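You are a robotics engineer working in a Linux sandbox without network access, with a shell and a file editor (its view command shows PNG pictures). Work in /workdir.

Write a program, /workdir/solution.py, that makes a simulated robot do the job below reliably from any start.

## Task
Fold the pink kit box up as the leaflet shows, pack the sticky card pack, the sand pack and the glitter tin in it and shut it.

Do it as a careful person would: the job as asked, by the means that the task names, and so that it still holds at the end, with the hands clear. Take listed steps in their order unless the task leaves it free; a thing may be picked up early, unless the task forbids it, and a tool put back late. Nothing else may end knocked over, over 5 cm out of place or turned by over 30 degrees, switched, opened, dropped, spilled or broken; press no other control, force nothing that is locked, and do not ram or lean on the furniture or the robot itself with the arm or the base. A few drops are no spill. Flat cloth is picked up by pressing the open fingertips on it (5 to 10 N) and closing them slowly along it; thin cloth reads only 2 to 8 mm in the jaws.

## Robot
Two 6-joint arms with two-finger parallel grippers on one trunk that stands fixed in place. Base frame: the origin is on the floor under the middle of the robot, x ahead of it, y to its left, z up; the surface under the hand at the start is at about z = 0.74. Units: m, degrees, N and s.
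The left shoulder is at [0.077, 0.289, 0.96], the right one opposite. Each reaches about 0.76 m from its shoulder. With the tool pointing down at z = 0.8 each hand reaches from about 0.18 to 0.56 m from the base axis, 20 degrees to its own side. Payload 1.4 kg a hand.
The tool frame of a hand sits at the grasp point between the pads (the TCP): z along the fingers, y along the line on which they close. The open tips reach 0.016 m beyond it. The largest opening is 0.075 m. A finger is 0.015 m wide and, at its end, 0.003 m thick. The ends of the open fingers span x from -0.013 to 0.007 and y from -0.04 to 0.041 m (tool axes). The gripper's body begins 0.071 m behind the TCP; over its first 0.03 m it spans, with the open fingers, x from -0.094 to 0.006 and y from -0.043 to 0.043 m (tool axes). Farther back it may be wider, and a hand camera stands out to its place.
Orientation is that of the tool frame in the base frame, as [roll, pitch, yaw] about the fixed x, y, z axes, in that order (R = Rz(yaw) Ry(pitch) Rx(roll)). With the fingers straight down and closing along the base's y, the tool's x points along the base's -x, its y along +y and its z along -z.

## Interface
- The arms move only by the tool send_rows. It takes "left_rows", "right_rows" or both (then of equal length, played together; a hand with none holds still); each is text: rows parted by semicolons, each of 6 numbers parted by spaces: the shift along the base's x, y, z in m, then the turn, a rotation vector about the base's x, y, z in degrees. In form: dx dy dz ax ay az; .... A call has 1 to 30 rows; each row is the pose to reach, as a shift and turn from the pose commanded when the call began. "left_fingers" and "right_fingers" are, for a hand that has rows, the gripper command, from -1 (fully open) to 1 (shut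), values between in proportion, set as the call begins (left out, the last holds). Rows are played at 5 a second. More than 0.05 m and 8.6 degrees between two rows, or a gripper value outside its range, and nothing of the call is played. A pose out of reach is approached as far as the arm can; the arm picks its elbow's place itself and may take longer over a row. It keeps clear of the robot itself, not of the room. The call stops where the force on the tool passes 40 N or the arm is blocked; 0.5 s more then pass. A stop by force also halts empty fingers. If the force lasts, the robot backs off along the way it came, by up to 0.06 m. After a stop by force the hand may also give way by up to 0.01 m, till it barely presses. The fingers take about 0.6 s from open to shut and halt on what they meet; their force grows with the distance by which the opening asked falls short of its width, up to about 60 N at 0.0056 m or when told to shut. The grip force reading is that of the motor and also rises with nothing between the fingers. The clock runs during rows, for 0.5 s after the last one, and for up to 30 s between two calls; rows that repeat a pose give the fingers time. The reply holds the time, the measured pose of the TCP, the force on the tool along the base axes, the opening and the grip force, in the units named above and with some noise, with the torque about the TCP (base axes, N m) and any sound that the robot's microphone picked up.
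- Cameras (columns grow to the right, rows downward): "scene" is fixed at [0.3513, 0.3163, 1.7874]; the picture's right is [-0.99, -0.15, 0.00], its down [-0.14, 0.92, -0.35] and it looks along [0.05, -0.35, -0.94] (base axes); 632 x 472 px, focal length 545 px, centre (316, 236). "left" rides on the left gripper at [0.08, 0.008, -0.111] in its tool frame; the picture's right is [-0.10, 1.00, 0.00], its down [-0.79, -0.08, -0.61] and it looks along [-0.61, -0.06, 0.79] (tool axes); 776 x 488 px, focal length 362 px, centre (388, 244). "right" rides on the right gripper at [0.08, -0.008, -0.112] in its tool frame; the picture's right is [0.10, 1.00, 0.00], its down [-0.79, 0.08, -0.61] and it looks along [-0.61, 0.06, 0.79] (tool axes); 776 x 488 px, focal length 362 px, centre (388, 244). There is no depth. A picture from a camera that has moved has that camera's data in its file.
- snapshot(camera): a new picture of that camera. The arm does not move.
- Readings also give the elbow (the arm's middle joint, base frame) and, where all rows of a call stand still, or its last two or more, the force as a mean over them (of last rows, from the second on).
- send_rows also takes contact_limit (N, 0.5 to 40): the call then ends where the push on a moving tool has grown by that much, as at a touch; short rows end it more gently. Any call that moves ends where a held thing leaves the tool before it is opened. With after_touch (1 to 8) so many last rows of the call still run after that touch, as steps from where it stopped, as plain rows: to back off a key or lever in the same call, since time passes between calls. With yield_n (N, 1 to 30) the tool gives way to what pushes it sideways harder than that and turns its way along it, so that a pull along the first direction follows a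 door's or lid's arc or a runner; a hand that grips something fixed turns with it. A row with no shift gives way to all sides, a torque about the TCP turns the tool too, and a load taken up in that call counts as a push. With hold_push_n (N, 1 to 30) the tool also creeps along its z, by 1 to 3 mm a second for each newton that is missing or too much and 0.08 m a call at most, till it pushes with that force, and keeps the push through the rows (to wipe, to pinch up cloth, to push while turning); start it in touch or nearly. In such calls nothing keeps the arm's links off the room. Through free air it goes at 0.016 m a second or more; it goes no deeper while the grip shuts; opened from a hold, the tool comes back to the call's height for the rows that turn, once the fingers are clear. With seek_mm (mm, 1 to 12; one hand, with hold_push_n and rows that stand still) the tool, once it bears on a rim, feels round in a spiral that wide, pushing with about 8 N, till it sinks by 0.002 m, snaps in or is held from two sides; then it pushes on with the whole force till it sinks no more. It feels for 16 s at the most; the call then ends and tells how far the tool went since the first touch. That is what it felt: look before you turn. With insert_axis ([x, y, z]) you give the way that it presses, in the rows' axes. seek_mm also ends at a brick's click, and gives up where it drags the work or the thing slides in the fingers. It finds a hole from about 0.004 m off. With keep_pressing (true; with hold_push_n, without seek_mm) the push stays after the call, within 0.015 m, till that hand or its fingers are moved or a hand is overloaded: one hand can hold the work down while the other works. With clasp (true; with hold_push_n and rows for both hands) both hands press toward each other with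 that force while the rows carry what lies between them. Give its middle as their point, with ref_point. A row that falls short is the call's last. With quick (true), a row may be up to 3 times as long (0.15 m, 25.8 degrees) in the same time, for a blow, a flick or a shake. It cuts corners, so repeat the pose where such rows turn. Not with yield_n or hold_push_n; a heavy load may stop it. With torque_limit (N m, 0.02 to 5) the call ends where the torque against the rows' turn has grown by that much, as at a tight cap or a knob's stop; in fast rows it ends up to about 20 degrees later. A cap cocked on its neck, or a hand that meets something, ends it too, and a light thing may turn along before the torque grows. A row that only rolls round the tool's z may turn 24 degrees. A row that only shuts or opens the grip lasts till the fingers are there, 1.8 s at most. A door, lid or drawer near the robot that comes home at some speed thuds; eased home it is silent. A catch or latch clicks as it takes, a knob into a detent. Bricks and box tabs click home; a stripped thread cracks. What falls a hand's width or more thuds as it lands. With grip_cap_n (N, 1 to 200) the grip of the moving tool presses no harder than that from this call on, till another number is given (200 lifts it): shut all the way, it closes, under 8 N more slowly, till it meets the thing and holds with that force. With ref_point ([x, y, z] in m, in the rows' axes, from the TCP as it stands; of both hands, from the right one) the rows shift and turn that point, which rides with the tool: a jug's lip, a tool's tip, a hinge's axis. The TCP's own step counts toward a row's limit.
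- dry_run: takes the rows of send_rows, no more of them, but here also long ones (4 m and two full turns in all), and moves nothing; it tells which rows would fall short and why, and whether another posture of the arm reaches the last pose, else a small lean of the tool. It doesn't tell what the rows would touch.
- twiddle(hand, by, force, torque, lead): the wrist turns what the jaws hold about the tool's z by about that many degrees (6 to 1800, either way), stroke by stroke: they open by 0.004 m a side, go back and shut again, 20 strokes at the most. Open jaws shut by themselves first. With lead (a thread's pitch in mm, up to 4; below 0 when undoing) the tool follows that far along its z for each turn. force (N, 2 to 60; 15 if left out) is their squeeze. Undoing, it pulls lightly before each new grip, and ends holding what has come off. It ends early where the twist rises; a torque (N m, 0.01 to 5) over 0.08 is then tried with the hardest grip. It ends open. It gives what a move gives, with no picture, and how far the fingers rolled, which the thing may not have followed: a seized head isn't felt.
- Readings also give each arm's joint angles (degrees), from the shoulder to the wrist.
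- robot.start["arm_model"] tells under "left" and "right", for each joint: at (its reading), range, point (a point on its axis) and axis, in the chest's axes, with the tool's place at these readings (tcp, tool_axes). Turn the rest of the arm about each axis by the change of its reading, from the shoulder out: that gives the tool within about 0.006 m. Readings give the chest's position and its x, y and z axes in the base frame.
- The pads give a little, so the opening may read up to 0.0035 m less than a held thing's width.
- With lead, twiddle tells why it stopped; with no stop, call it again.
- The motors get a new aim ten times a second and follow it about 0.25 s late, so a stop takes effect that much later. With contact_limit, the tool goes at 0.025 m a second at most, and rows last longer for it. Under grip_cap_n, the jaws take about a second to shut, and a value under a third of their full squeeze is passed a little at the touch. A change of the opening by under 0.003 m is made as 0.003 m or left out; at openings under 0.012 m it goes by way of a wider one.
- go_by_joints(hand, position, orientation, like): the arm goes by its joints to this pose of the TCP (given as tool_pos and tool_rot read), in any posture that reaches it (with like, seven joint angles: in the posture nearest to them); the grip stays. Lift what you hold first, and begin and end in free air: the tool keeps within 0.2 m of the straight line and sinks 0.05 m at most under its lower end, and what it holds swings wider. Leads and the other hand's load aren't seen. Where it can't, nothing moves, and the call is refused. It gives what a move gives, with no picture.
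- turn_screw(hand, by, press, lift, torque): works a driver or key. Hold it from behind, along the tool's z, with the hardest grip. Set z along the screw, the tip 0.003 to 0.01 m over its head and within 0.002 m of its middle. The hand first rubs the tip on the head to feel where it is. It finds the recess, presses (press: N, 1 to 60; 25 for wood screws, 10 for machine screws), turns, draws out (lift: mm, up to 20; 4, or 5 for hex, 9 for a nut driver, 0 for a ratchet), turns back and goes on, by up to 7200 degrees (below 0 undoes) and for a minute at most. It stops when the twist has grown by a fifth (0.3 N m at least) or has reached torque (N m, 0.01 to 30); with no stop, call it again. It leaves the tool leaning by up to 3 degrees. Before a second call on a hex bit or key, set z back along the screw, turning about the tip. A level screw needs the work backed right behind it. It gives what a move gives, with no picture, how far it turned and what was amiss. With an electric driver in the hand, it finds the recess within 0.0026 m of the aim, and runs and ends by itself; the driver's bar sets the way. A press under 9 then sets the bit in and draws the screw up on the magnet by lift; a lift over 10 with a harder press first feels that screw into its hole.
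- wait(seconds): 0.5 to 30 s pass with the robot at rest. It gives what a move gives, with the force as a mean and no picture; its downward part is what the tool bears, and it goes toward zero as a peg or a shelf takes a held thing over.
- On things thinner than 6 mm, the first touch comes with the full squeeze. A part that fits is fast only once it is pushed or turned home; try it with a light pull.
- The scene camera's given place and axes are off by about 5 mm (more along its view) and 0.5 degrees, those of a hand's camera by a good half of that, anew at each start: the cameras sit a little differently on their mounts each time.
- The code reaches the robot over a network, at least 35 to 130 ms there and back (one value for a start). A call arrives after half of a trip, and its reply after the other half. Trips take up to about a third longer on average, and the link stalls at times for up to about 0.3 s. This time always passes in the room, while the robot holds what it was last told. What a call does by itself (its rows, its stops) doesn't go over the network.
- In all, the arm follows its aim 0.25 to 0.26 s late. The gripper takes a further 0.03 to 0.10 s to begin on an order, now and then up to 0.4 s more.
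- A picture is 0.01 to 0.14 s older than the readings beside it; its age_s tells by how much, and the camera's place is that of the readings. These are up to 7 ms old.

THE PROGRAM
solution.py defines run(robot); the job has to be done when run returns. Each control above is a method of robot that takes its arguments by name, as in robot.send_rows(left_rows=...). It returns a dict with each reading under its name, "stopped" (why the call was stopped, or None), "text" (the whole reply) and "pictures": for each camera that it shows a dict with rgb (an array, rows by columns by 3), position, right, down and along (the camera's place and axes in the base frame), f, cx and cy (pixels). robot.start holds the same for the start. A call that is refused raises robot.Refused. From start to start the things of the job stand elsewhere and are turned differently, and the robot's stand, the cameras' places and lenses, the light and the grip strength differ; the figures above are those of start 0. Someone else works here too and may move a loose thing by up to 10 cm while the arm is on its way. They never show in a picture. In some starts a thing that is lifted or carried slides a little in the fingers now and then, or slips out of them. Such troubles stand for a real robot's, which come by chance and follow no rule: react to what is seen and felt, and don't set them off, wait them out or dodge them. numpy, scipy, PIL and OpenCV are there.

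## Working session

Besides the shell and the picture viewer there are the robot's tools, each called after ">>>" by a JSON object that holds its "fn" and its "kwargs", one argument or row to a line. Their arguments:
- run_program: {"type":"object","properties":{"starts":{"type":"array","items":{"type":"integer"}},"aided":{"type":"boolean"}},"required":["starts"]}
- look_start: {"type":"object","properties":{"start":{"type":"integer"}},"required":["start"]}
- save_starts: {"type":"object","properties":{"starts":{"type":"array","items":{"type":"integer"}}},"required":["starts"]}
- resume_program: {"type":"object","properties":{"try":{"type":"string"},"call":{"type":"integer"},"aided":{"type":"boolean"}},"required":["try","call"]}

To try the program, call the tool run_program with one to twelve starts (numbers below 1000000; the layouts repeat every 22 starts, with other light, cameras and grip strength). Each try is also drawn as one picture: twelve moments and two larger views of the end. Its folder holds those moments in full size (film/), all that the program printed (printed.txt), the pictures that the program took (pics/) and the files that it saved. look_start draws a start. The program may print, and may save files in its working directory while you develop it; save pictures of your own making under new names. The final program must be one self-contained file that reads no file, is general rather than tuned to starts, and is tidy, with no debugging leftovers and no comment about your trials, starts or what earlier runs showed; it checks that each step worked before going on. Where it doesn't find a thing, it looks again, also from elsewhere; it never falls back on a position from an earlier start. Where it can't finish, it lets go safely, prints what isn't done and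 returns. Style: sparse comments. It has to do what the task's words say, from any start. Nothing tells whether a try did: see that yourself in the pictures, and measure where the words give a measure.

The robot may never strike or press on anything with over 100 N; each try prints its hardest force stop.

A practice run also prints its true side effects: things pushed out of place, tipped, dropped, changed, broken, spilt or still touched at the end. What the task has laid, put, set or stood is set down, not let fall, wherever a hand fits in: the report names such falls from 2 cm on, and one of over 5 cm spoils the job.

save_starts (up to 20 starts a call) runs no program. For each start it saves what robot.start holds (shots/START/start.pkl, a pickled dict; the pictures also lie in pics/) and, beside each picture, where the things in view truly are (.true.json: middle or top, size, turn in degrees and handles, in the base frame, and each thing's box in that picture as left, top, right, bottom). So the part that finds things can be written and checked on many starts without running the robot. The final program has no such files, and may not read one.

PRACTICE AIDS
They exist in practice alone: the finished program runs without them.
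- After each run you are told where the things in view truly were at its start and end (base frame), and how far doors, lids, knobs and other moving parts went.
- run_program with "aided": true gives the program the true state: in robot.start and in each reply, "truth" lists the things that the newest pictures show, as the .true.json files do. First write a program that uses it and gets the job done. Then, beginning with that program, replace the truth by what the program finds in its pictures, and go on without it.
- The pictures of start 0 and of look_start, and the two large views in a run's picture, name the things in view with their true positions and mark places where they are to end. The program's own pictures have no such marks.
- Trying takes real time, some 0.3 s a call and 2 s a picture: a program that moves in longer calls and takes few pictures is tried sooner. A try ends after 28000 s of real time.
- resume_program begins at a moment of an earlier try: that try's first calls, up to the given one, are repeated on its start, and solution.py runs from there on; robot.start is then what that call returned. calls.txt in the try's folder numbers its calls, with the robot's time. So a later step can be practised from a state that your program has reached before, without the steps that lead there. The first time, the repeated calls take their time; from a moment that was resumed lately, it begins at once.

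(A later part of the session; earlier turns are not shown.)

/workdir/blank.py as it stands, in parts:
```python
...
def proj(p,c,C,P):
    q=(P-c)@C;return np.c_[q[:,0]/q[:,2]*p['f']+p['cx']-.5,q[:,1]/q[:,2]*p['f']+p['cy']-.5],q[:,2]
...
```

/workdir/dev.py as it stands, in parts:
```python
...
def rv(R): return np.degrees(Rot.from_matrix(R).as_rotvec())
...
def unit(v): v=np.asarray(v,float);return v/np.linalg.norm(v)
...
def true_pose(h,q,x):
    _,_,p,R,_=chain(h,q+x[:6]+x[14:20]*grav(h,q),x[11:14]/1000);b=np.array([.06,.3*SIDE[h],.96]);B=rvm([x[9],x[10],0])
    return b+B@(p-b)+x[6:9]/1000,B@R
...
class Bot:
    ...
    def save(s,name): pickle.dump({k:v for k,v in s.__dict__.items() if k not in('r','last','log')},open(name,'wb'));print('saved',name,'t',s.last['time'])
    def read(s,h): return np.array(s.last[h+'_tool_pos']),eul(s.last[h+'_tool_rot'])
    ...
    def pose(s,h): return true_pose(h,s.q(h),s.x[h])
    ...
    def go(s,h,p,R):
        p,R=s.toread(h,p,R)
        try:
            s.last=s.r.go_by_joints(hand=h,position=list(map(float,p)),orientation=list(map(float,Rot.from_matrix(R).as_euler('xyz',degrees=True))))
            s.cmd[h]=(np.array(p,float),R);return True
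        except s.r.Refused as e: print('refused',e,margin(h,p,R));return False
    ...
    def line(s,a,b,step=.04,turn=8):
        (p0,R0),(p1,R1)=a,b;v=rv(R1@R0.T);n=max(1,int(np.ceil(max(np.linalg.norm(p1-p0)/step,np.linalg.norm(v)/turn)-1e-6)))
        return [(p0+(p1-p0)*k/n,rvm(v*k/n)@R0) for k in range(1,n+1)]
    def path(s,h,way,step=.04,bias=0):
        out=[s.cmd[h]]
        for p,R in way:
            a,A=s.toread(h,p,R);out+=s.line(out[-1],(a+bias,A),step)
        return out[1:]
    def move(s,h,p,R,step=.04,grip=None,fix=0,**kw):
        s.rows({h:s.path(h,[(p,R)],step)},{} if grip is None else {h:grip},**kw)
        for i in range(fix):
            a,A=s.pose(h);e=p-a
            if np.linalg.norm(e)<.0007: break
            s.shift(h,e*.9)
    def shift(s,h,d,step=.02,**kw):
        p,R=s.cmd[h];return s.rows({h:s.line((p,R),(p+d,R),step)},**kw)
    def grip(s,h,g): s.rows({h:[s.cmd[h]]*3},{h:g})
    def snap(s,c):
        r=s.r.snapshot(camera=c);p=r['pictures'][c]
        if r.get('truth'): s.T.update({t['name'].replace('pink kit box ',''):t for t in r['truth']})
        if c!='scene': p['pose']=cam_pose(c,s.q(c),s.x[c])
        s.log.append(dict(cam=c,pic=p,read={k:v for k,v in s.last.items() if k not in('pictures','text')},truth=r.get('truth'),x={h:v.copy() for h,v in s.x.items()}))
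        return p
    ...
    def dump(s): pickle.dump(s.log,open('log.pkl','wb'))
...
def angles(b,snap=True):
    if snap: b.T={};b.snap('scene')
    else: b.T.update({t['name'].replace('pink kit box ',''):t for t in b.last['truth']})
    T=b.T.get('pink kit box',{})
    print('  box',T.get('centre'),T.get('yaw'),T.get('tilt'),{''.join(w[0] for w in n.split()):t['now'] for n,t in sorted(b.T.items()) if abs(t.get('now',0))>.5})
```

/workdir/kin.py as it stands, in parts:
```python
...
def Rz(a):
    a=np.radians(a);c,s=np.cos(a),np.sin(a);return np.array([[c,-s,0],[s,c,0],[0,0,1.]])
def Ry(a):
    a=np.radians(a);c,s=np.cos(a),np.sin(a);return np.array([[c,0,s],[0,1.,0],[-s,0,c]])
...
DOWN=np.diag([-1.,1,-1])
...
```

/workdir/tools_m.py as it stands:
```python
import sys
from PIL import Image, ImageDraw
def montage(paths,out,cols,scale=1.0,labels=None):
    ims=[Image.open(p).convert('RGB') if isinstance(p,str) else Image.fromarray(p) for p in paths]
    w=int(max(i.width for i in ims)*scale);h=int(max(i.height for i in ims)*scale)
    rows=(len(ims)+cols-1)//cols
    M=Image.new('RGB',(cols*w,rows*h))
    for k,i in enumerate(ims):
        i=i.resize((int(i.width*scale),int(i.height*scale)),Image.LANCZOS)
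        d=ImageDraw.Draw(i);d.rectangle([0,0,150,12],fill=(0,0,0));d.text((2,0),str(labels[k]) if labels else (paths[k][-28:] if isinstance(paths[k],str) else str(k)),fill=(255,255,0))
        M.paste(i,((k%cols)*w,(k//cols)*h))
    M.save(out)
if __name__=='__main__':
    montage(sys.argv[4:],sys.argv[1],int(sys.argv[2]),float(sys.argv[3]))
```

>>> {"fn": "run_program", "kwargs": {
  "starts": [1],
  "aided": true
}}

```text
start 1: the program ran to its end; ended at 53 s after 61 calls; force stops 0; side effects: none; picture: runs/007_start1/film.png
truly, at the start (base frame, m): pink kit box middle [0.416, -0.038, 0.741], turned -92.0 degrees; sticky card pack middle [0.37, -0.352, 0.748], turned 7.0 degrees; pink kit box inside top [0.417, -0.038, 0.743], turned -92.0 degrees; sand pack middle [0.609, 0.262, 0.749], turned 132.0 degrees; glitter tin middle [0.383, 0.231, 0.749], turned -76.0 degrees; pink kit box right front ear middle [0.319, -0.134, 0.741], turned to -0.0 degrees (shut 90.0, open 0.0); pink kit box right side middle [0.413, -0.137, 0.741], turned to -0.0 degrees (shut 90.0, open 0.0); pink kit box front wall middle [0.324, -0.035, 0.741], turned to -0.0 degrees (shut 90.0, open 0.0); pink kit box right back ear middle [0.504, -0.139, 0.741], turned to 0.0 degrees (shut 90.0, open 0.0); pink kit box wall top middle [0.298, -0.035, 0.741], turned to -0.0 degrees (shut 90.0, open 0.0); pink kit box left front ear middle [0.324, 0.064, 0.741], turned to -0.0 degrees (shut 90.0, open 0.0); pink kit box inner wall middle [0.273, -0.034, 0.741], turned to 0.0 degrees (shut 90.0, open 0.0); pink kit box left side middle [0.419, 0.061, 0.741], turned to -0.0 degrees (shut 90.0, open 0.0); pink kit box back wall middle [0.507, -0.04, 0.741],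 turned to -0.0 degrees (shut 90.0, open 0.0); pink kit box right lid wing middle [0.594, -0.132, 0.741], turned to 0.0 degrees (shut 90.0, open 0.0); pink kit box left back ear middle [0.51, 0.058, 0.741], turned to 0.0 degrees (shut 90.0, open 0.0)
truly, at the end (base frame, m): pink kit box middle [0.416, -0.038, 0.741], turned -92.0 degrees; sticky card pack middle [0.37, -0.352, 0.748], turned 7.0 degrees; pink kit box inside top [0.417, -0.038, 0.743], turned -92.0 degrees; sand pack middle [0.609, 0.262, 0.749], turned 132.0 degrees; pink kit box front wall middle [0.324, -0.035, 0.741], turned to -0.0 degrees (shut 90.0, open 0.0); pink kit box wall top middle [0.298, -0.035, 0.741], turned to -0.0 degrees (shut 90.0, open 0.0); pink kit box right front ear middle [0.319, -0.134, 0.741], turned to -0.0 degrees (shut 90.0, open 0.0); pink kit box inner wall middle [0.273, -0.034, 0.741], turned to 0.0 degrees (shut 90.0, open 0.0); pink kit box right side middle [0.413, -0.137, 0.741], turned to -0.0 degrees (shut 90.0, open 0.0); pink kit box left front ear middle [0.324, 0.064, 0.741], turned to -0.0 degrees (shut 90.0, open 0.0); pink kit box left side middle [0.419, 0.061, 0.741], turned to -0.0 degrees (shut 90.0, open 0.0); pink kit box back wall middle [0.507, -0.04, 0.741], turned to -0.0 degrees (shut 90.0, open 0.0); pink kit box right back ear middle [0.504, -0.139, 0.741], turned to 0.0 degrees (shut 90.0, open 0.0); pink kit box left back ear middle [0.51, 0.058, 0.741], turned to 0.0 degrees (shut 90.0, open 0.0); pink kit box lid middle [0.594, -0.043, 0.741], turned to 0.0 degrees (shut 90.0, open 0.0); pink kit box right lid wing middle [0.594, -0.132, 0.741], turned to 0.0 degrees (shut 90.0, open 0.0)
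truly, parts that move: pink kit box right front ear turns from 90 (shut) to 0 (open) degrees: -0 at the start, -0 to -0 on the way, -0 at the end; pink kit box right side turns from 90 (shut) to 0 (open) degrees: -0 at the start, -0 to -0 on the way, -0 at the end; pink kit box front wall turns from 90 (shut) to 0 (open) degrees: -0 at the start, -0 to -0 on the way, -0 at the end; pink kit box right back ear turns from 90 (shut) to 0 (open) degrees: 0 at the start, 0 to 0 on the way, 0 at the end; pink kit box wall top turns from 90 (shut) to 0 (open) degrees: -0 at the start, -0 to -0 on the way, -0 at the end; pink kit box left front ear turns from 90 (shut) to 0 (open) degrees: -0 at the start, -0 to -0 on the way, -0 at the end; pink kit box inner wall turns from 90 (shut) to 0 (open) degrees: 0 at the start, 0 to 0 on the way, 0 at the end; pink kit box left side turns from 90 (shut) to 0 (open) degrees: -0 at the start, -0 to -0 on the way, -0 at the end
calib left 181 0.19 [ -0.  -13.1   5. ]
calib left 218 0.22 [0.6 1.3 0.4]
calib left 178 0.30 [-0.4  0.5  0.7]
calib left 151 0.29 [-0.2  1.3 -1.9]
calib left 154 0.35 [ 0.3 -0.1 -0.4]
calib right 218 0.13 [ 2.9 -4.2  1.6]
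calib right 203 0.15 [-3.3 -3.1 -0.9]
calib right 196 0.56 [5.2 9.7 1.6]
calib right 158 0.26 [ 4.  -2.1 -7.9]
calib right 176 0.28 [-1.3 -0.1  0.4]
saved /workdir/tmp/s0.pkl t 32.6
```

```bash
cd /workdir; python3 - <<'E'
import pickle
from tools_m import montage
L=pickle.load(open('runs/007_start1/log.pkl','rb'))
montage([l['pic']['rgb'] for l in L[::2]]+[L[1]['pic']['rgb'],L[7]['pic']['rgb']],'tmp/m.png',2,1)
E
```

```text
(no output)
```

View /workdir/tmp/m.png

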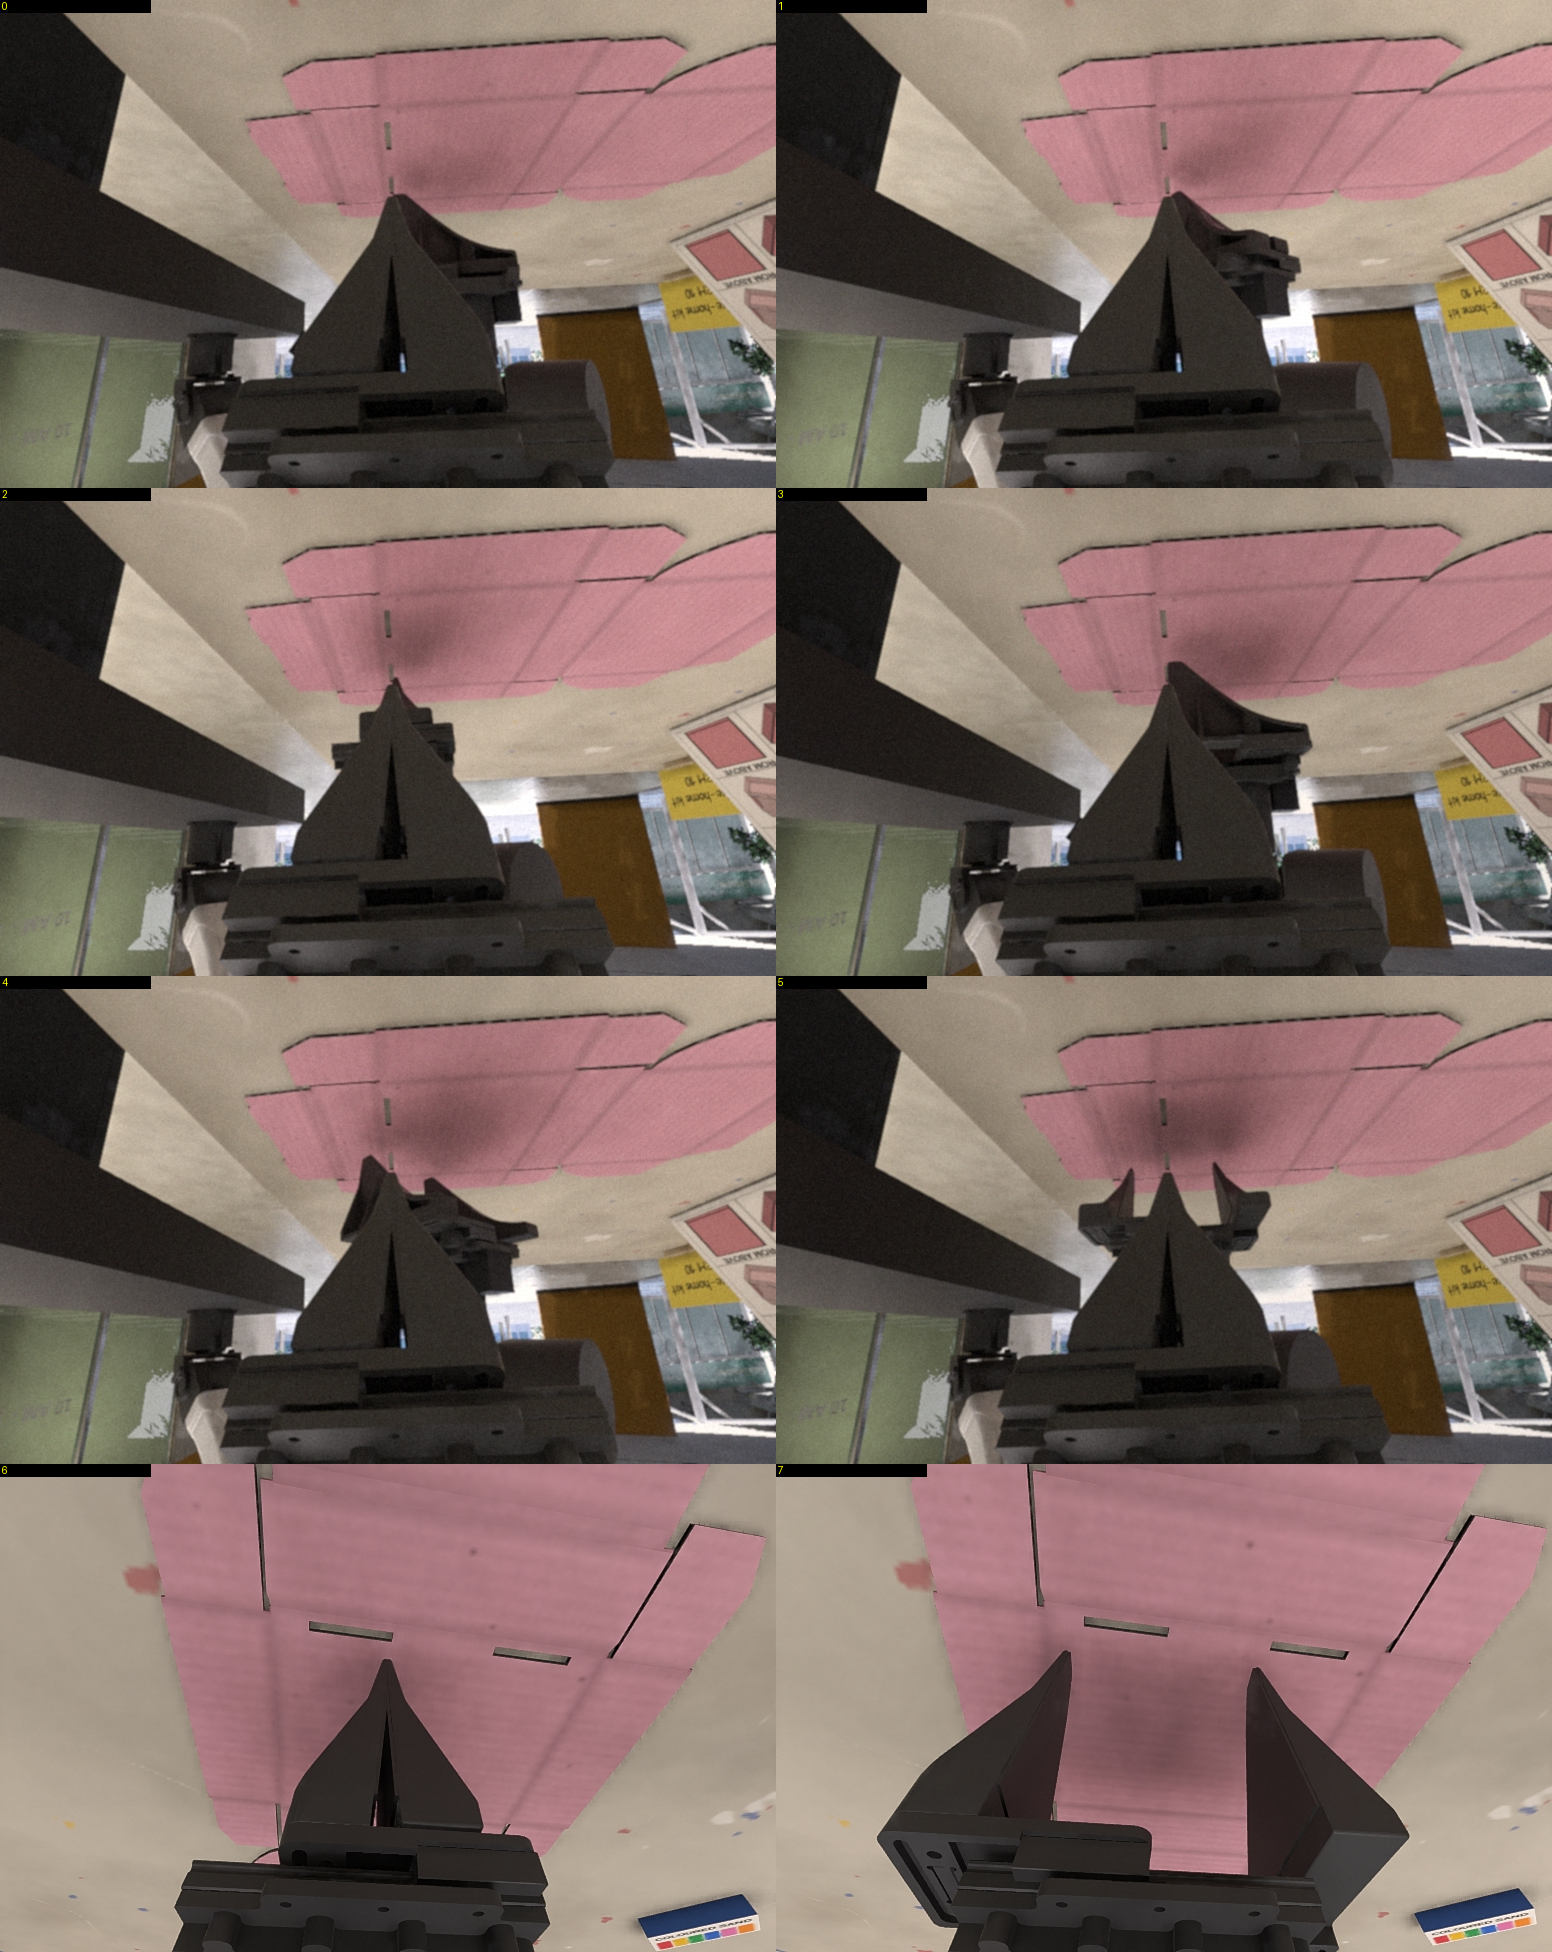

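```bash
cd /workdir; cat runs/007_start1/calls.txt | awk '$2>31 && $2<35'; cat > solution.py <<'E'
import sys
sys.path.insert(0,'/workdir')
from dev import *
def run(robot):
    b=Bot(robot,'/workdir/tmp/s0.pkl')
    H=Rz(-40)@Ry(-80)@DOWN
    P=np.array([.46,-.06,.86])
    b.go('left',P,H)
    b.go('right',np.array([.43,-.14,.97]),Rz(50)@Ry(8)@DOWN) or b.go('right',np.array([.43,-.14,.95]),Rz(50)@DOWN)
    for g in [1,-1]:
      for roll in [0,90,-90]:
        b.move('left',P,H@Rz(roll),grip=g);b.last=robot.wait(seconds=.5);b.snap('right')
    b.dump()
E
```

```text
35 32.6 s go_by_joints
36 34.1 s go_by_joints
```

>>> {"fn": "resume_program", "kwargs": {
  "try": "007_start1",
  "call": 35,
  "aided": true
}}

```text
start 1: the program ran to its end; ended at 52 s after 21 calls; force stops 0; side effects: none; picture: runs/008_start1/film.png
truly, at the start (base frame, m): pink kit box middle [0.416, -0.038, 0.741], turned -92.0 degrees; sticky card pack middle [0.37, -0.352, 0.748], turned 7.0 degrees; pink kit box inside top [0.417, -0.038, 0.743], turned -92.0 degrees; sand pack middle [0.609, 0.262, 0.749], turned 132.0 degrees; glitter tin middle [0.383, 0.231, 0.749], turned -76.0 degrees; pink kit box right front ear middle [0.319, -0.134, 0.741], turned to -0.0 degrees (shut 90.0, open 0.0); pink kit box right side middle [0.413, -0.137, 0.741], turned to -0.0 degrees (shut 90.0, open 0.0); pink kit box front wall middle [0.324, -0.035, 0.741], turned to -0.0 degrees (shut 90.0, open 0.0); pink kit box right back ear middle [0.504, -0.139, 0.741], turned to 0.0 degrees (shut 90.0, open 0.0); pink kit box wall top middle [0.298, -0.035, 0.741], turned to -0.0 degrees (shut 90.0, open 0.0); pink kit box left front ear middle [0.324, 0.064, 0.741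], turned to -0.0 degrees (shut 90.0, open 0.0); pink kit box inner wall middle [0.273, -0.034, 0.741], turned to 0.0 degrees (shut 90.0, open 0.0); pink kit box left side middle [0.419, 0.061, 0.741], turned to -0.0 degrees (shut 90.0, open 0.0); pink kit box back wall middle [0.507, -0.04, 0.741], turned to -0.0 degrees (shut 90.0, open 0.0); pink kit box right lid wing middle [0.594, -0.132, 0.741], turned to 0.0 degrees (shut 90.0, open 0.0); pink kit box left back ear middle [0.51, 0.058, 0.741], turned to 0.0 degrees (shut 90.0, open 0.0)
truly, at the end (base frame, m): pink kit box middle [0.416, -0.038, 0.741], turned -92.0 degrees; sticky card pack middle [0.37, -0.352, 0.748], turned 7.0 degrees; pink kit box inside top [0.417, -0.038, 0.743], turned -92.0 degrees; sand pack middle [0.609, 0.262, 0.749], turned 132.0 degrees; glitter tin middle [0.383, 0.231, 0.749], turned -76.0 degrees; pink kit box back wall middle [0.507, -0.04, 0.741], turned to -0.0 degrees (shut 90.0, open 0.0); pink kit box right side middle [0.413, -0.137, 0.741], turned to -0.0 degrees (shut 90.0, open 0.0); pink kit box right back ear middle [0.504, -0.139, 0.741], turned to 0.0 degrees (shut 90.0, open 0.0); pink kit box left side middle [0.419, 0.061, 0.741], turned to -0.0 degrees (shut 90.0, open 0.0); pink kit box left back ear middle [0.51, 0.058, 0.741], turned to 0.0 degrees (shut 90.0, open 0.0); pink kit box front wall middle [0.324, -0.035, 0.741], turned to -0.0 degrees (shut 90.0, open 0.0); pink kit box lid middle [0.594, -0.043, 0.741], turned to 0.0 degrees (shut 90.0, open 0.0); pink kit box right lid wing middle [0.594, -0.132, 0.741], turned to 0.0 degrees (shut 90.0, open 0.0); pink kit box right front ear middle [0.319, -0.134, 0.741], turned to -0.0 degrees (shut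 90.0, open 0.0); pink kit box wall top middle [0.298, -0.035, 0.741], turned to -0.0 degrees (shut 90.0, open 0.0); pink kit box left lid wing middle [0.599, 0.046, 0.741], turned to 0.0 degrees (shut 90.0, open 0.0)
truly, parts that move: pink kit box right front ear turns from 90 (shut) to 0 (open) degrees: -0 at the start, -0 to -0 on the way, -0 at the end; pink kit box right side turns from 90 (shut) to 0 (open) degrees: -0 at the start, -0 to -0 on the way, -0 at the end; pink kit box front wall turns from 90 (shut) to 0 (open) degrees: -0 at the start, -0 to -0 on the way, -0 at the end; pink kit box right back ear turns from 90 (shut) to 0 (open) degrees: 0 at the start, 0 to 0 on the way, 0 at the end; pink kit box wall top turns from 90 (shut) to 0 (open) degrees: -0 at the start, -0 to -0 on the way, -0 at the end; pink kit box left front ear turns from 90 (shut) to 0 (open) degrees: -0 at the start, -0 to -0 on the way, -0 at the end; pink kit box inner wall turns from 90 (shut) to 0 (open) degrees: 0 at the start, 0 to 0 on the way, 0 at the end; pink kit box left side turns from 90 (shut) to 0 (open) degrees: -0 at the start, -0 to -0 on the way, -0 at the end
refused it found no way there; nothing moved -9.487471334267212
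['left hand out of reach, approached as far as the arm can: row 5 (row 5: joint 6 at its end (1 is at the shoulder); short by 0.002 m and 6.0 degrees)']
['left hand out of reach, approached as far as the arm can: row 1 (row 1: joint 6 at its end (1 is at the shoulder); short by 0.0 m and 7.0 degrees)']
['left hand out of reach, approached as far as the arm can: row 1 (row 1: joint 6 at its end (1 is at the shoulder); short by 0.001 m and 7.0 degrees)']
['left hand out of reach, approached as far as the arm can: row 1 (row 1: joint 6 at its end (1 is at the shoulder); short by 0.001 m and 8.0 degrees)']
```

```bash
cd /workdir; python3 - <<'E'
import pickle
from dev import *
from tools_m import montage
L=pickle.load(open('runs/008_start1/log.pkl','rb'))
out=[]
for l in L:
    ql=np.delete(l['read']['left_joint angles'],2);p,R=true_pose('left',ql,l['x']['left']);c,C=l['pic']['pose']
    im=(255*(l['pic']['rgb']/255.)**.6).astype('u1')
    for a,col in zip(R.T,[(255,0,0),(0,255,0),(0,0,255)]):
        u=proj(l['pic'],c,C,np.array([p,p+a*.03]))[0].astype(int);cv2.line(im,tuple(u[0]),tuple(u[1]),col,1)
    out.append(im);print(R.T@(c-p)*1000)
montage(out,'tmp/m.png',2,1)
E
```

```text
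[-215.8 -159.6    0.1]
[-162.3  215.8   -1.3]
[-20.7 266.1  -1.1]
[-20.4 266.7  -0.1]
[-20.1 265.4   0.5]
[-19.7 265.9   0.6]
```

View /workdir/tmp/m.png

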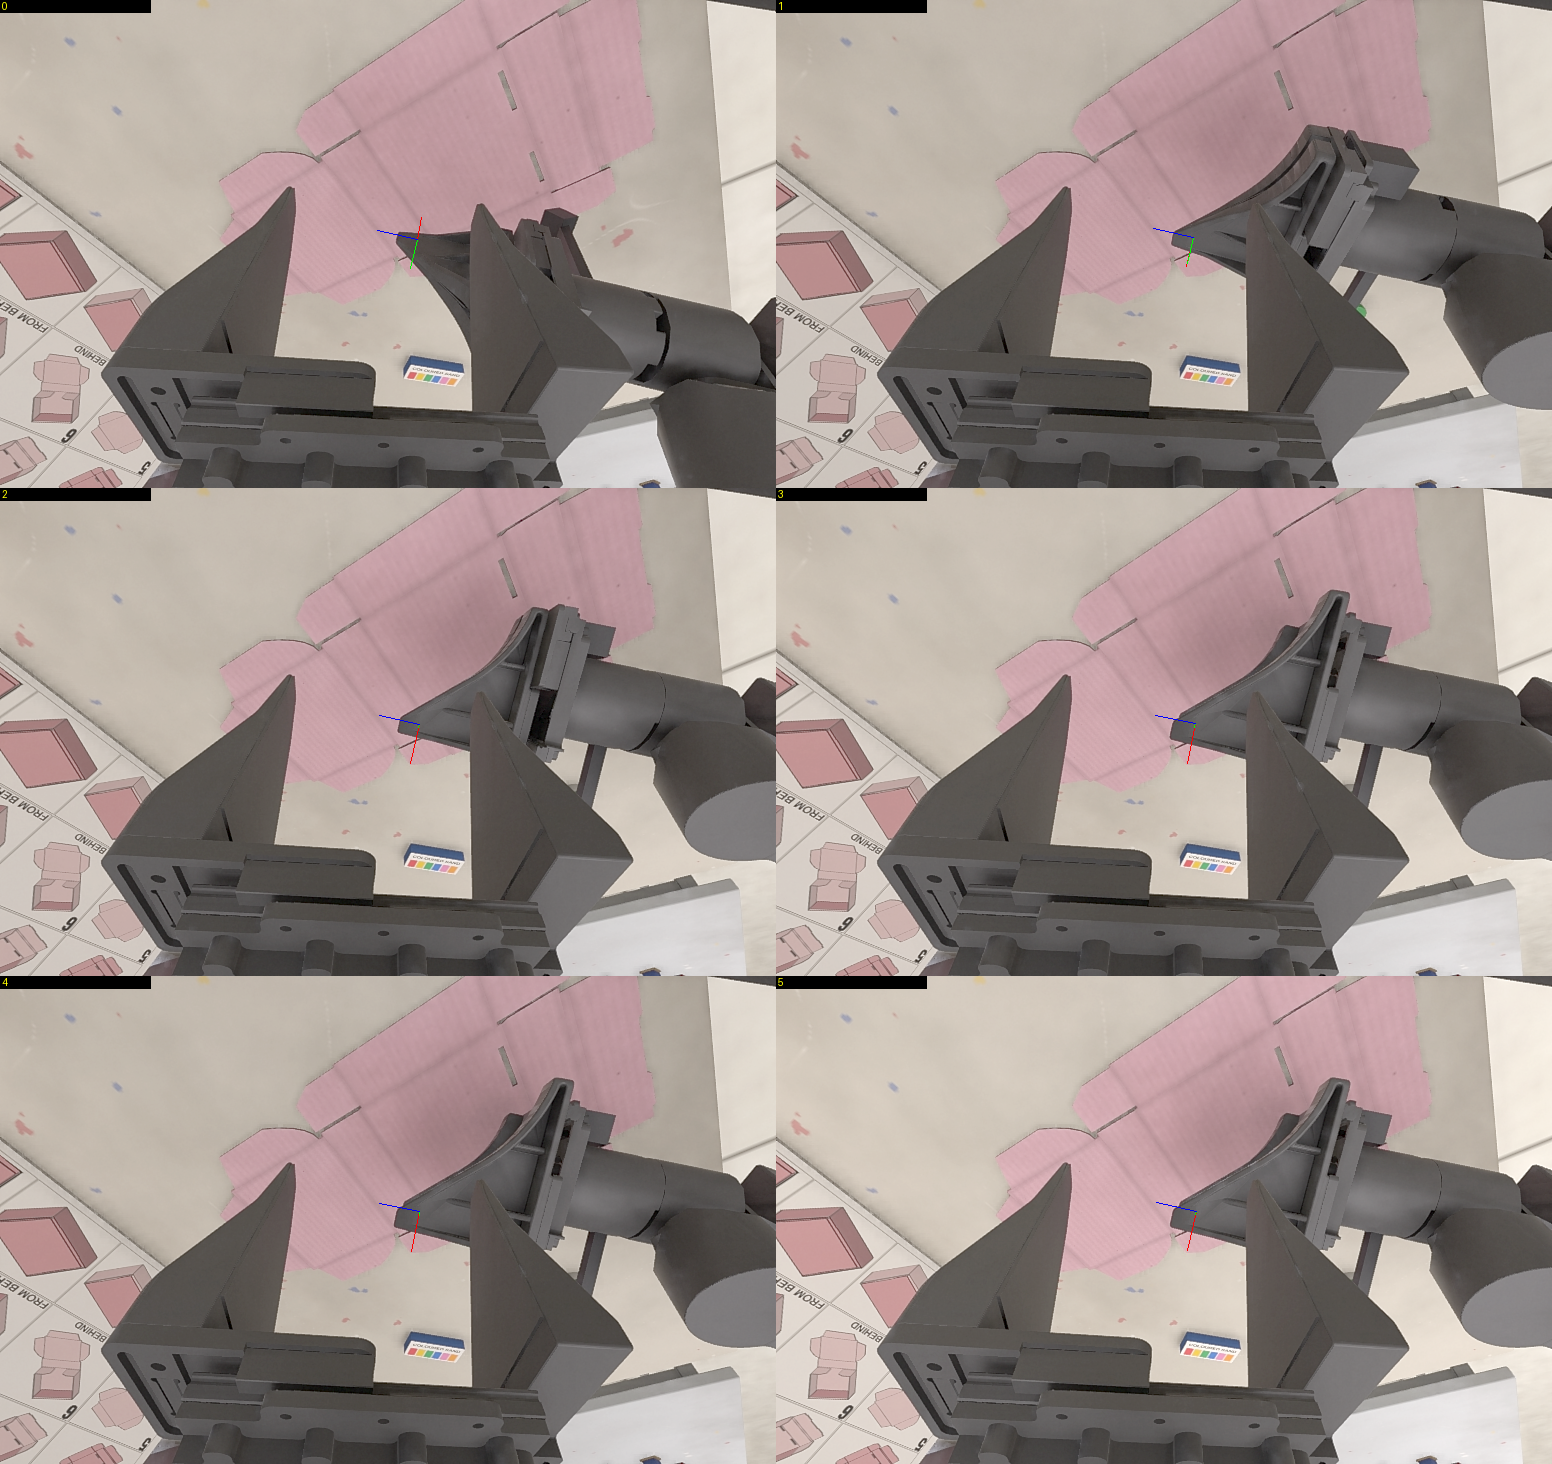

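```bash
cd /workdir; cat > solution.py <<'E'
import sys
sys.path.insert(0,'/workdir')
from dev import *
def run(robot):
    b=Bot(robot,'/workdir/tmp/s0.pkl')
    H=Rz(-40)@Ry(-80)@DOWN
    b.go('right',np.array([.43,-.14,.95]),Rz(50)@DOWN)
    P=np.array([.46,-.06,.86])
    b.go('left',P,H)
    b.move('right',np.array([.46,-.03,.99]),Rz(50)@Ry(-8)@DOWN)
    P=np.array([.50,-.11,.84])
    for g,rolls in [(1,[20,110,-70]),(-1,[-70,20])]:
      for roll in rolls:
        b.move('left',P,H@Rz(roll),grip=g);b.last=robot.wait(seconds=.5);b.snap('right')
    b.dump()
E
cat > tmp/g.py <<'E'
import pickle,sys;sys.path.insert(0,'/workdir')
from dev import *
from tools_m import montage
L=pickle.load(open(sys.argv[1]+'/log.pkl','rb'))
out=[]
for l in L:
    ql=np.delete(l['read']['left_joint angles'],2);p,R=true_pose('left',ql,l['x']['left']);c,C=l['pic']['pose']
    im=(255*(l['pic']['rgb']/255.)**.6).astype('u1');v=R.T@(c-p)*1000;print(v)
    k=0 if abs(v[1])>abs(v[0]) else 1
    A,Z=np.meshgrid(np.arange(-110,110,1/3),np.arange(-190,30,1/3))
    P=p+(A[...,None]*R[:,k]+Z[...,None]*R[:,2])/1000
    u=proj(l['pic'],c,C,P.reshape(-1,3))[0].reshape(*A.shape,2).astype('f4');o=cv2.remap(im,u[...,0],u[...,1],cv2.INTER_CUBIC)
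    for a in range(-100,110,20): cv2.line(o,((a+110)*3,0),((a+110)*3,660),(0,90,255),1);cv2.putText(o,str(a),((a+110)*3,655),0,.4,(255,0,0))
    for a in range(-180,30,20): cv2.line(o,(0,(a+190)*3),(660,(a+190)*3),(0,90,255),1);cv2.putText(o,str(a),(0,(a+190)*3),0,.4,(255,0,0))
    out.append(o)
out.append(im[:,:660])
montage(out,'tmp/m.png',3,1)
E
```

```text
(no output)
```

>>> {"fn": "resume_program", "kwargs": {
  "try": "007_start1",
  "call": 35
}}

```text
start 1: the program ran to its end; ended at 51 s after 18 calls; force stops 0; side effects: none; picture: runs/009_start1/film.png
truly, at the start (base frame, m): pink kit box middle [0.416, -0.038, 0.741], turned -92.0 degrees; sticky card pack middle [0.37, -0.352, 0.748], turned 7.0 degrees; pink kit box inside top [0.417, -0.038, 0.743], turned -92.0 degrees; sand pack middle [0.609, 0.262, 0.749], turned 132.0 degrees; glitter tin middle [0.383, 0.231, 0.749], turned -76.0 degrees; pink kit box right front ear middle [0.319, -0.134, 0.741], turned to -0.0 degrees (shut 90.0, open 0.0); pink kit box right side middle [0.413, -0.137, 0.741], turned to -0.0 degrees (shut 90.0, open 0.0); pink kit box front wall middle [0.324, -0.035, 0.741], turned to -0.0 degrees (shut 90.0, open 0.0); pink kit box right back ear middle [0.504, -0.139, 0.741], turned to 0.0 degrees (shut 90.0, open 0.0); pink kit box wall top middle [0.298, -0.035, 0.741], turned to -0.0 degrees (shut 90.0, open 0.0); pink kit box left front ear middle [0.324, 0.064, 0.741], turned to -0.0 degrees (shut 90.0, open 0.0); pink kit box inner wall middle [0.273, -0.034, 0.741], turned to 0.0 degrees (shut 90.0, open 0.0); pink kit box left side middle [0.419, 0.061, 0.741], turned to -0.0 degrees (shut 90.0, open 0.0); pink kit box back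 wall middle [0.507, -0.04, 0.741], turned to -0.0 degrees (shut 90.0, open 0.0); pink kit box right lid wing middle [0.594, -0.132, 0.741], turned to 0.0 degrees (shut 90.0, open 0.0); pink kit box left back ear middle [0.51, 0.058, 0.741], turned to 0.0 degrees (shut 90.0, open 0.0)
truly, at the end (base frame, m): pink kit box middle [0.416, -0.038, 0.741], turned -92.0 degrees; sticky card pack middle [0.37, -0.352, 0.748], turned 7.0 degrees; sand pack middle [0.609, 0.262, 0.749], turned 132.0 degrees; glitter tin middle [0.383, 0.231, 0.749], turned -76.0 degrees; pink kit box right back ear middle [0.504, -0.139, 0.741], turned to 0.0 degrees (shut 90.0, open 0.0); pink kit box back wall middle [0.507, -0.04, 0.741], turned to -0.0 degrees (shut 90.0, open 0.0); pink kit box right side middle [0.413, -0.137, 0.741], turned to -0.0 degrees (shut 90.0, open 0.0); pink kit box right lid wing middle [0.594, -0.132, 0.741], turned to 0.0 degrees (shut 90.0, open 0.0); pink kit box lid middle [0.594, -0.043, 0.741], turned to 0.0 degrees (shut 90.0, open 0.0); pink kit box left back ear middle [0.51, 0.058, 0.741], turned to 0.0 degrees (shut 90.0, open 0.0); pink kit box left side middle [0.419, 0.061, 0.741], turned to -0.0 degrees (shut 90.0, open 0.0); pink kit box front wall middle [0.324, -0.035, 0.741], turned to -0.0 degrees (shut 90.0, open 0.0); pink kit box left lid wing middle [0.599, 0.046, 0.741], turned to 0.0 degrees (shut 90.0, open 0.0); pink kit box lid flap middle [0.676, -0.045, 0.741], turned to 0.0 degrees (shut 90.0, open 0.0); pink kit box wall top middle [0.298, -0.035, 0.741], turned to -0.0 degrees (shut 90.0, open 0.0); pink kit box inner wall middle [0.273, -0.034, 0.741], turned to 0.0 degrees (shut 90.0, open 0.0)
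truly, parts that move: pink kit box right front ear turns from 90 (shut) to 0 (open) degrees: -0 at the start, -0 to -0 on the way, -0 at the end; pink kit box right side turns from 90 (shut) to 0 (open) degrees: -0 at the start, -0 to -0 on the way, -0 at the end; pink kit box front wall turns from 90 (shut) to 0 (open) degrees: -0 at the start, -0 to -0 on the way, -0 at the end; pink kit box right back ear turns from 90 (shut) to 0 (open) degrees: 0 at the start, 0 to 0 on the way, 0 at the end; pink kit box wall top turns from 90 (shut) to 0 (open) degrees: -0 at the start, -0 to -0 on the way, -0 at the end; pink kit box left front ear turns from 90 (shut) to 0 (open) degrees: -0 at the start, -0 to -0 on the way, -0 at the end; pink kit box inner wall turns from 90 (shut) to 0 (open) degrees: 0 at the start, 0 to 0 on the way, 0 at the end; pink kit box left side turns from 90 (shut) to 0 (open) degrees: -0 at the start, -0 to -0 on the way, -0 at the end
unreachable right [ 0.5 -0.   1. ]
['right hand out of reach, approached as far as the arm can: row 2 (row 2: joint 4 at its end (1 is at the shoulder); short by 0.027 m and 1.0 degrees)']
['left hand out of reach, approached as far as the arm can: row 3 (row 3: the arm would meet the other arm; short by 0.015 m and 4.0 degrees)']
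['left hand out of reach, approached as far as the arm can: row 3 (row 3: joint 6 at its end (1 is at the shoulder); short by 0.002 m and 6.0 degrees)']
['left hand out of reach, approached as far as the arm can: row 1 (row 1: joint 6 at its end (1 is at the shoulder); short by 0.001 m and 8.0 degrees)']
```

```bash
cd /workdir; python3 tmp/g.py $(ls -d runs/* | tail -1)
```

```text
[-224.8  -72.6  -45.7]
[-40.8 240.2 -69.5]
[ 29.2 240.2 -68.6]
[ 30.  239.8 -68.5]
[ 29.9 240.3 -68.3]
```

View /workdir/tmp/m.png

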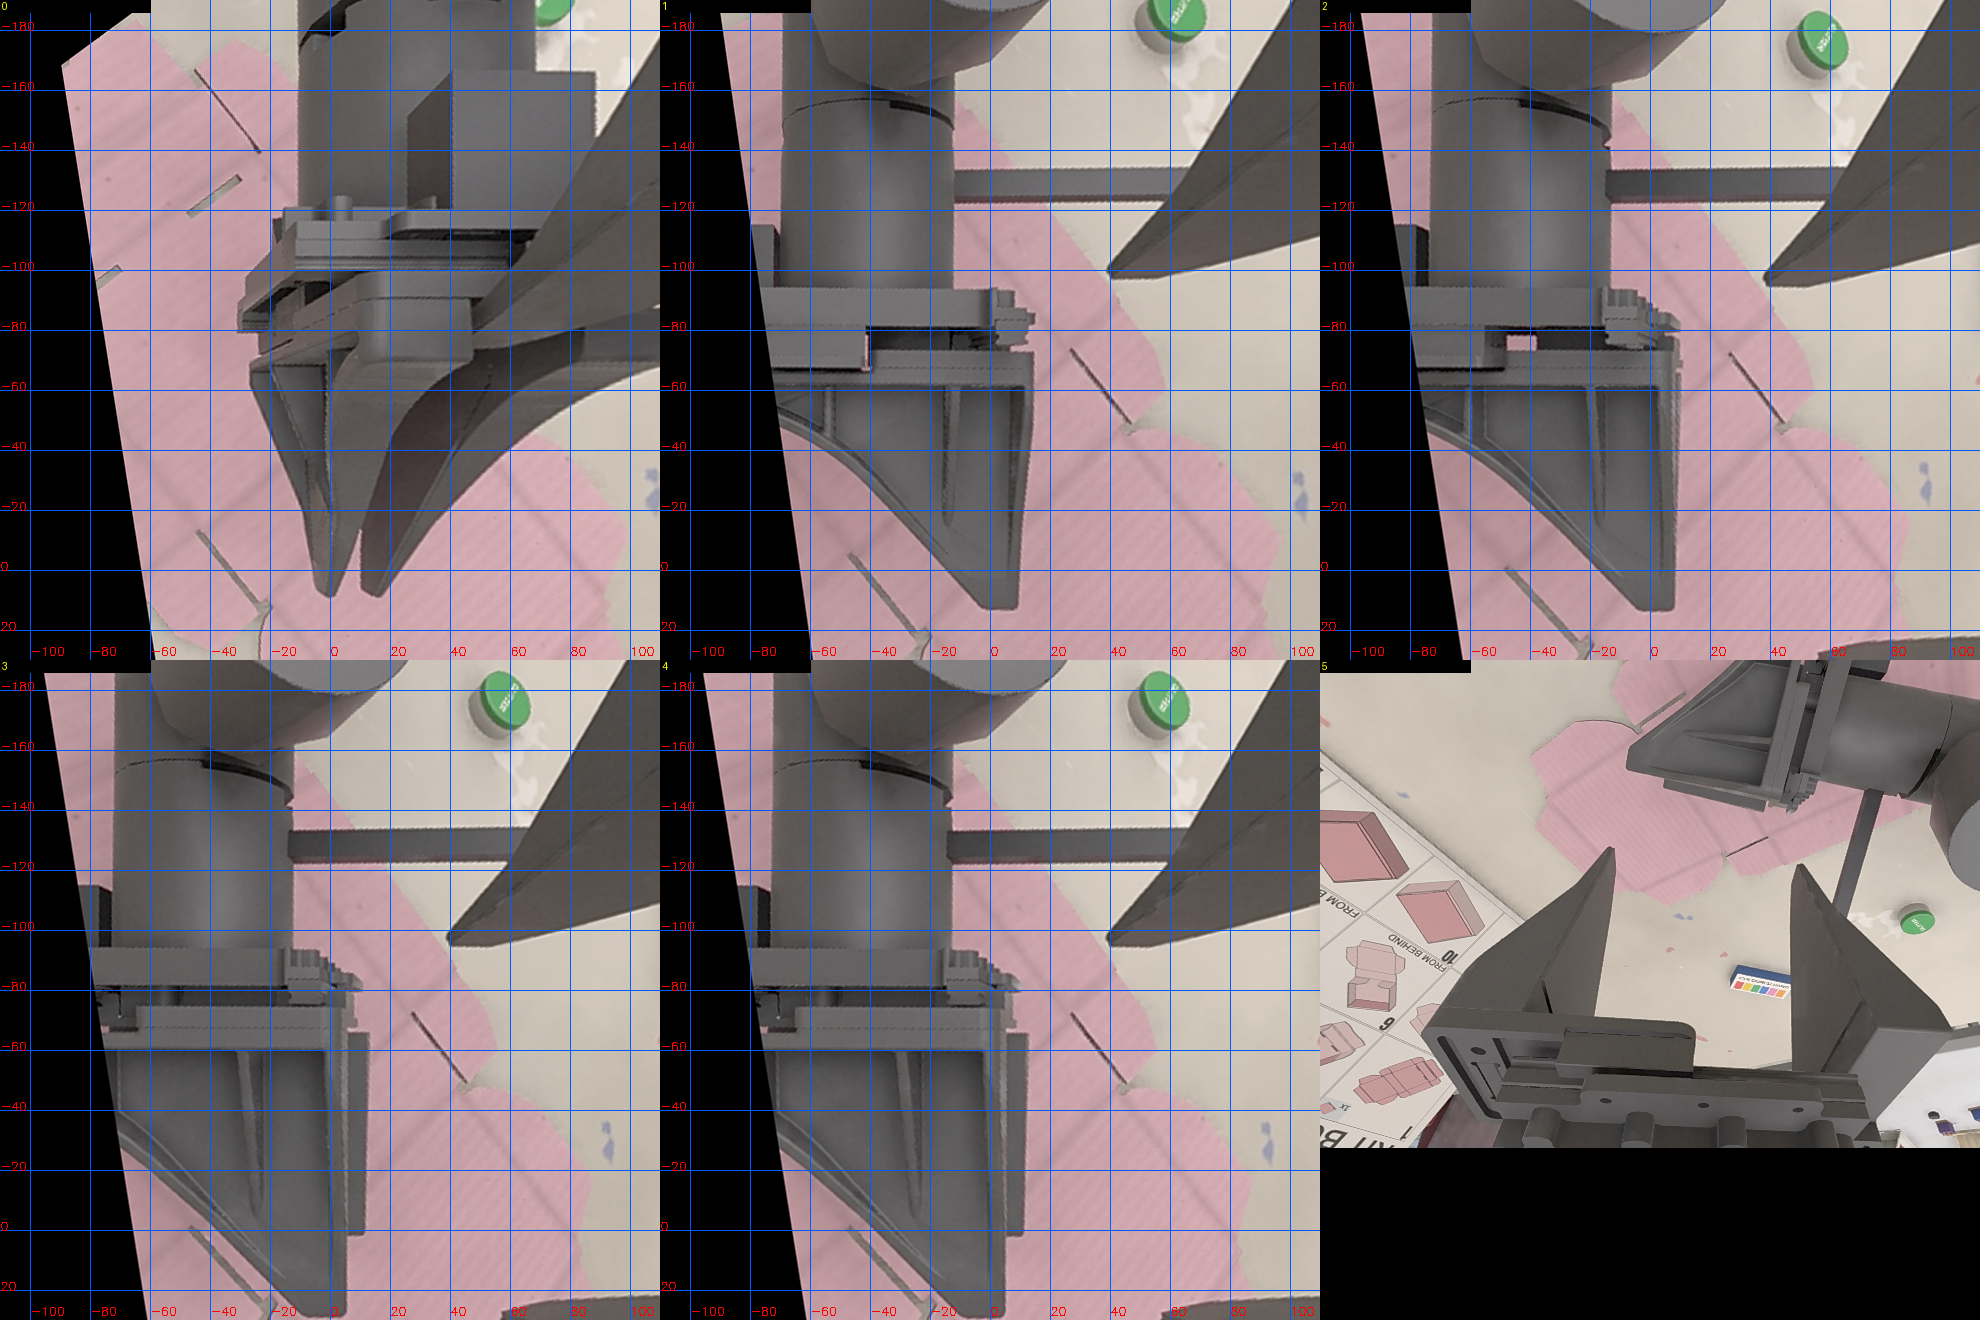

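```bash
cd /workdir; cat >> dev.py <<'E'
TIP=np.array([.0015,0,.016])
def W(b,x,y,z): return b.c+Rz(b.yaw)@np.array([x,y,z])/1000
def tcp(b,v,R,tip=TIP): return W(b,*v)-R@tip
def tipat(b,h,tip=TIP):
    p,R=b.pose(h);return Rz(b.yaw).T@(p+R@tip-b.c)*1000
def show(b,h,m=''):
    a,A=b.read(h);print(m,h,'tip',tipat(b,h),'cmd-read',Rz(b.yaw).T@(b.cmd[h][0]-a)*1000,rv(b.cmd[h][1]@A.T),'F',Rz(b.yaw).T@b.last[h+'_contact_force'])
def tool(b,z,y):
    z=unit(z);y=unit(np.array(y,float)-np.dot(y,z)*z);return Rz(b.yaw)@np.c_[np.cross(y,z),y,z]
def sd(a): return np.sin(np.radians(a))
def cd(a): return np.cos(np.radians(a))
E
cat > solution.py <<'E'
import sys
sys.path.insert(0,'/workdir')
from dev import *
def run(robot):
    b=Bot(robot,'/workdir/tmp/s0.pkl')
    Rr=tool(b,[-sd(25),0.15,-cd(25)],[-1,0,0]);Rl=tool(b,[sd(30),0.1,-cd(30)],[-1,0,0])
    b.go('right',tcp(b,(30,0,60),Rr),Rr);b.grip('right',1)
    b.go('left',tcp(b,(-135,0,60),Rl),Rl);b.grip('left',1)
    b.move('right',tcp(b,(30,0,12),Rr),Rr,fix=2);show(b,'right')
    for i in range(6): b.shift('right',[0,0,-.003]);show(b,'right')
    b.move('left',tcp(b,(-132,0,10),Rl),Rl,fix=2);show(b,'left')
    for i in range(5): b.shift('left',[0,0,-.0025]);show(b,'left')
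    b.snap('left')
    X=Rz(b.yaw)[:,0]
    for i in range(6): b.shift('left',X*.0025);show(b,'left')
    b.snap('left');angles(b)
    prev=np.array([-45,0,0])
    for a in [8,16,24,35,45,60,75,90]:
        v=np.array([-45*cd(a),0,45*sd(a)])*(1-.3*(a/90)**2);b.shift('left',Rz(b.yaw)@(v-prev)/1000,step=.004);prev=v;show(b,'left',a);angles(b,False)
    b.snap('left');b.snap('right')
    b.shift('left',-X*.04);angles(b,False)
    b.last=robot.wait(seconds=5);angles(b)
    b.save('/workdir/tmp/s1.pkl')
E
```

```text
(no output)
```

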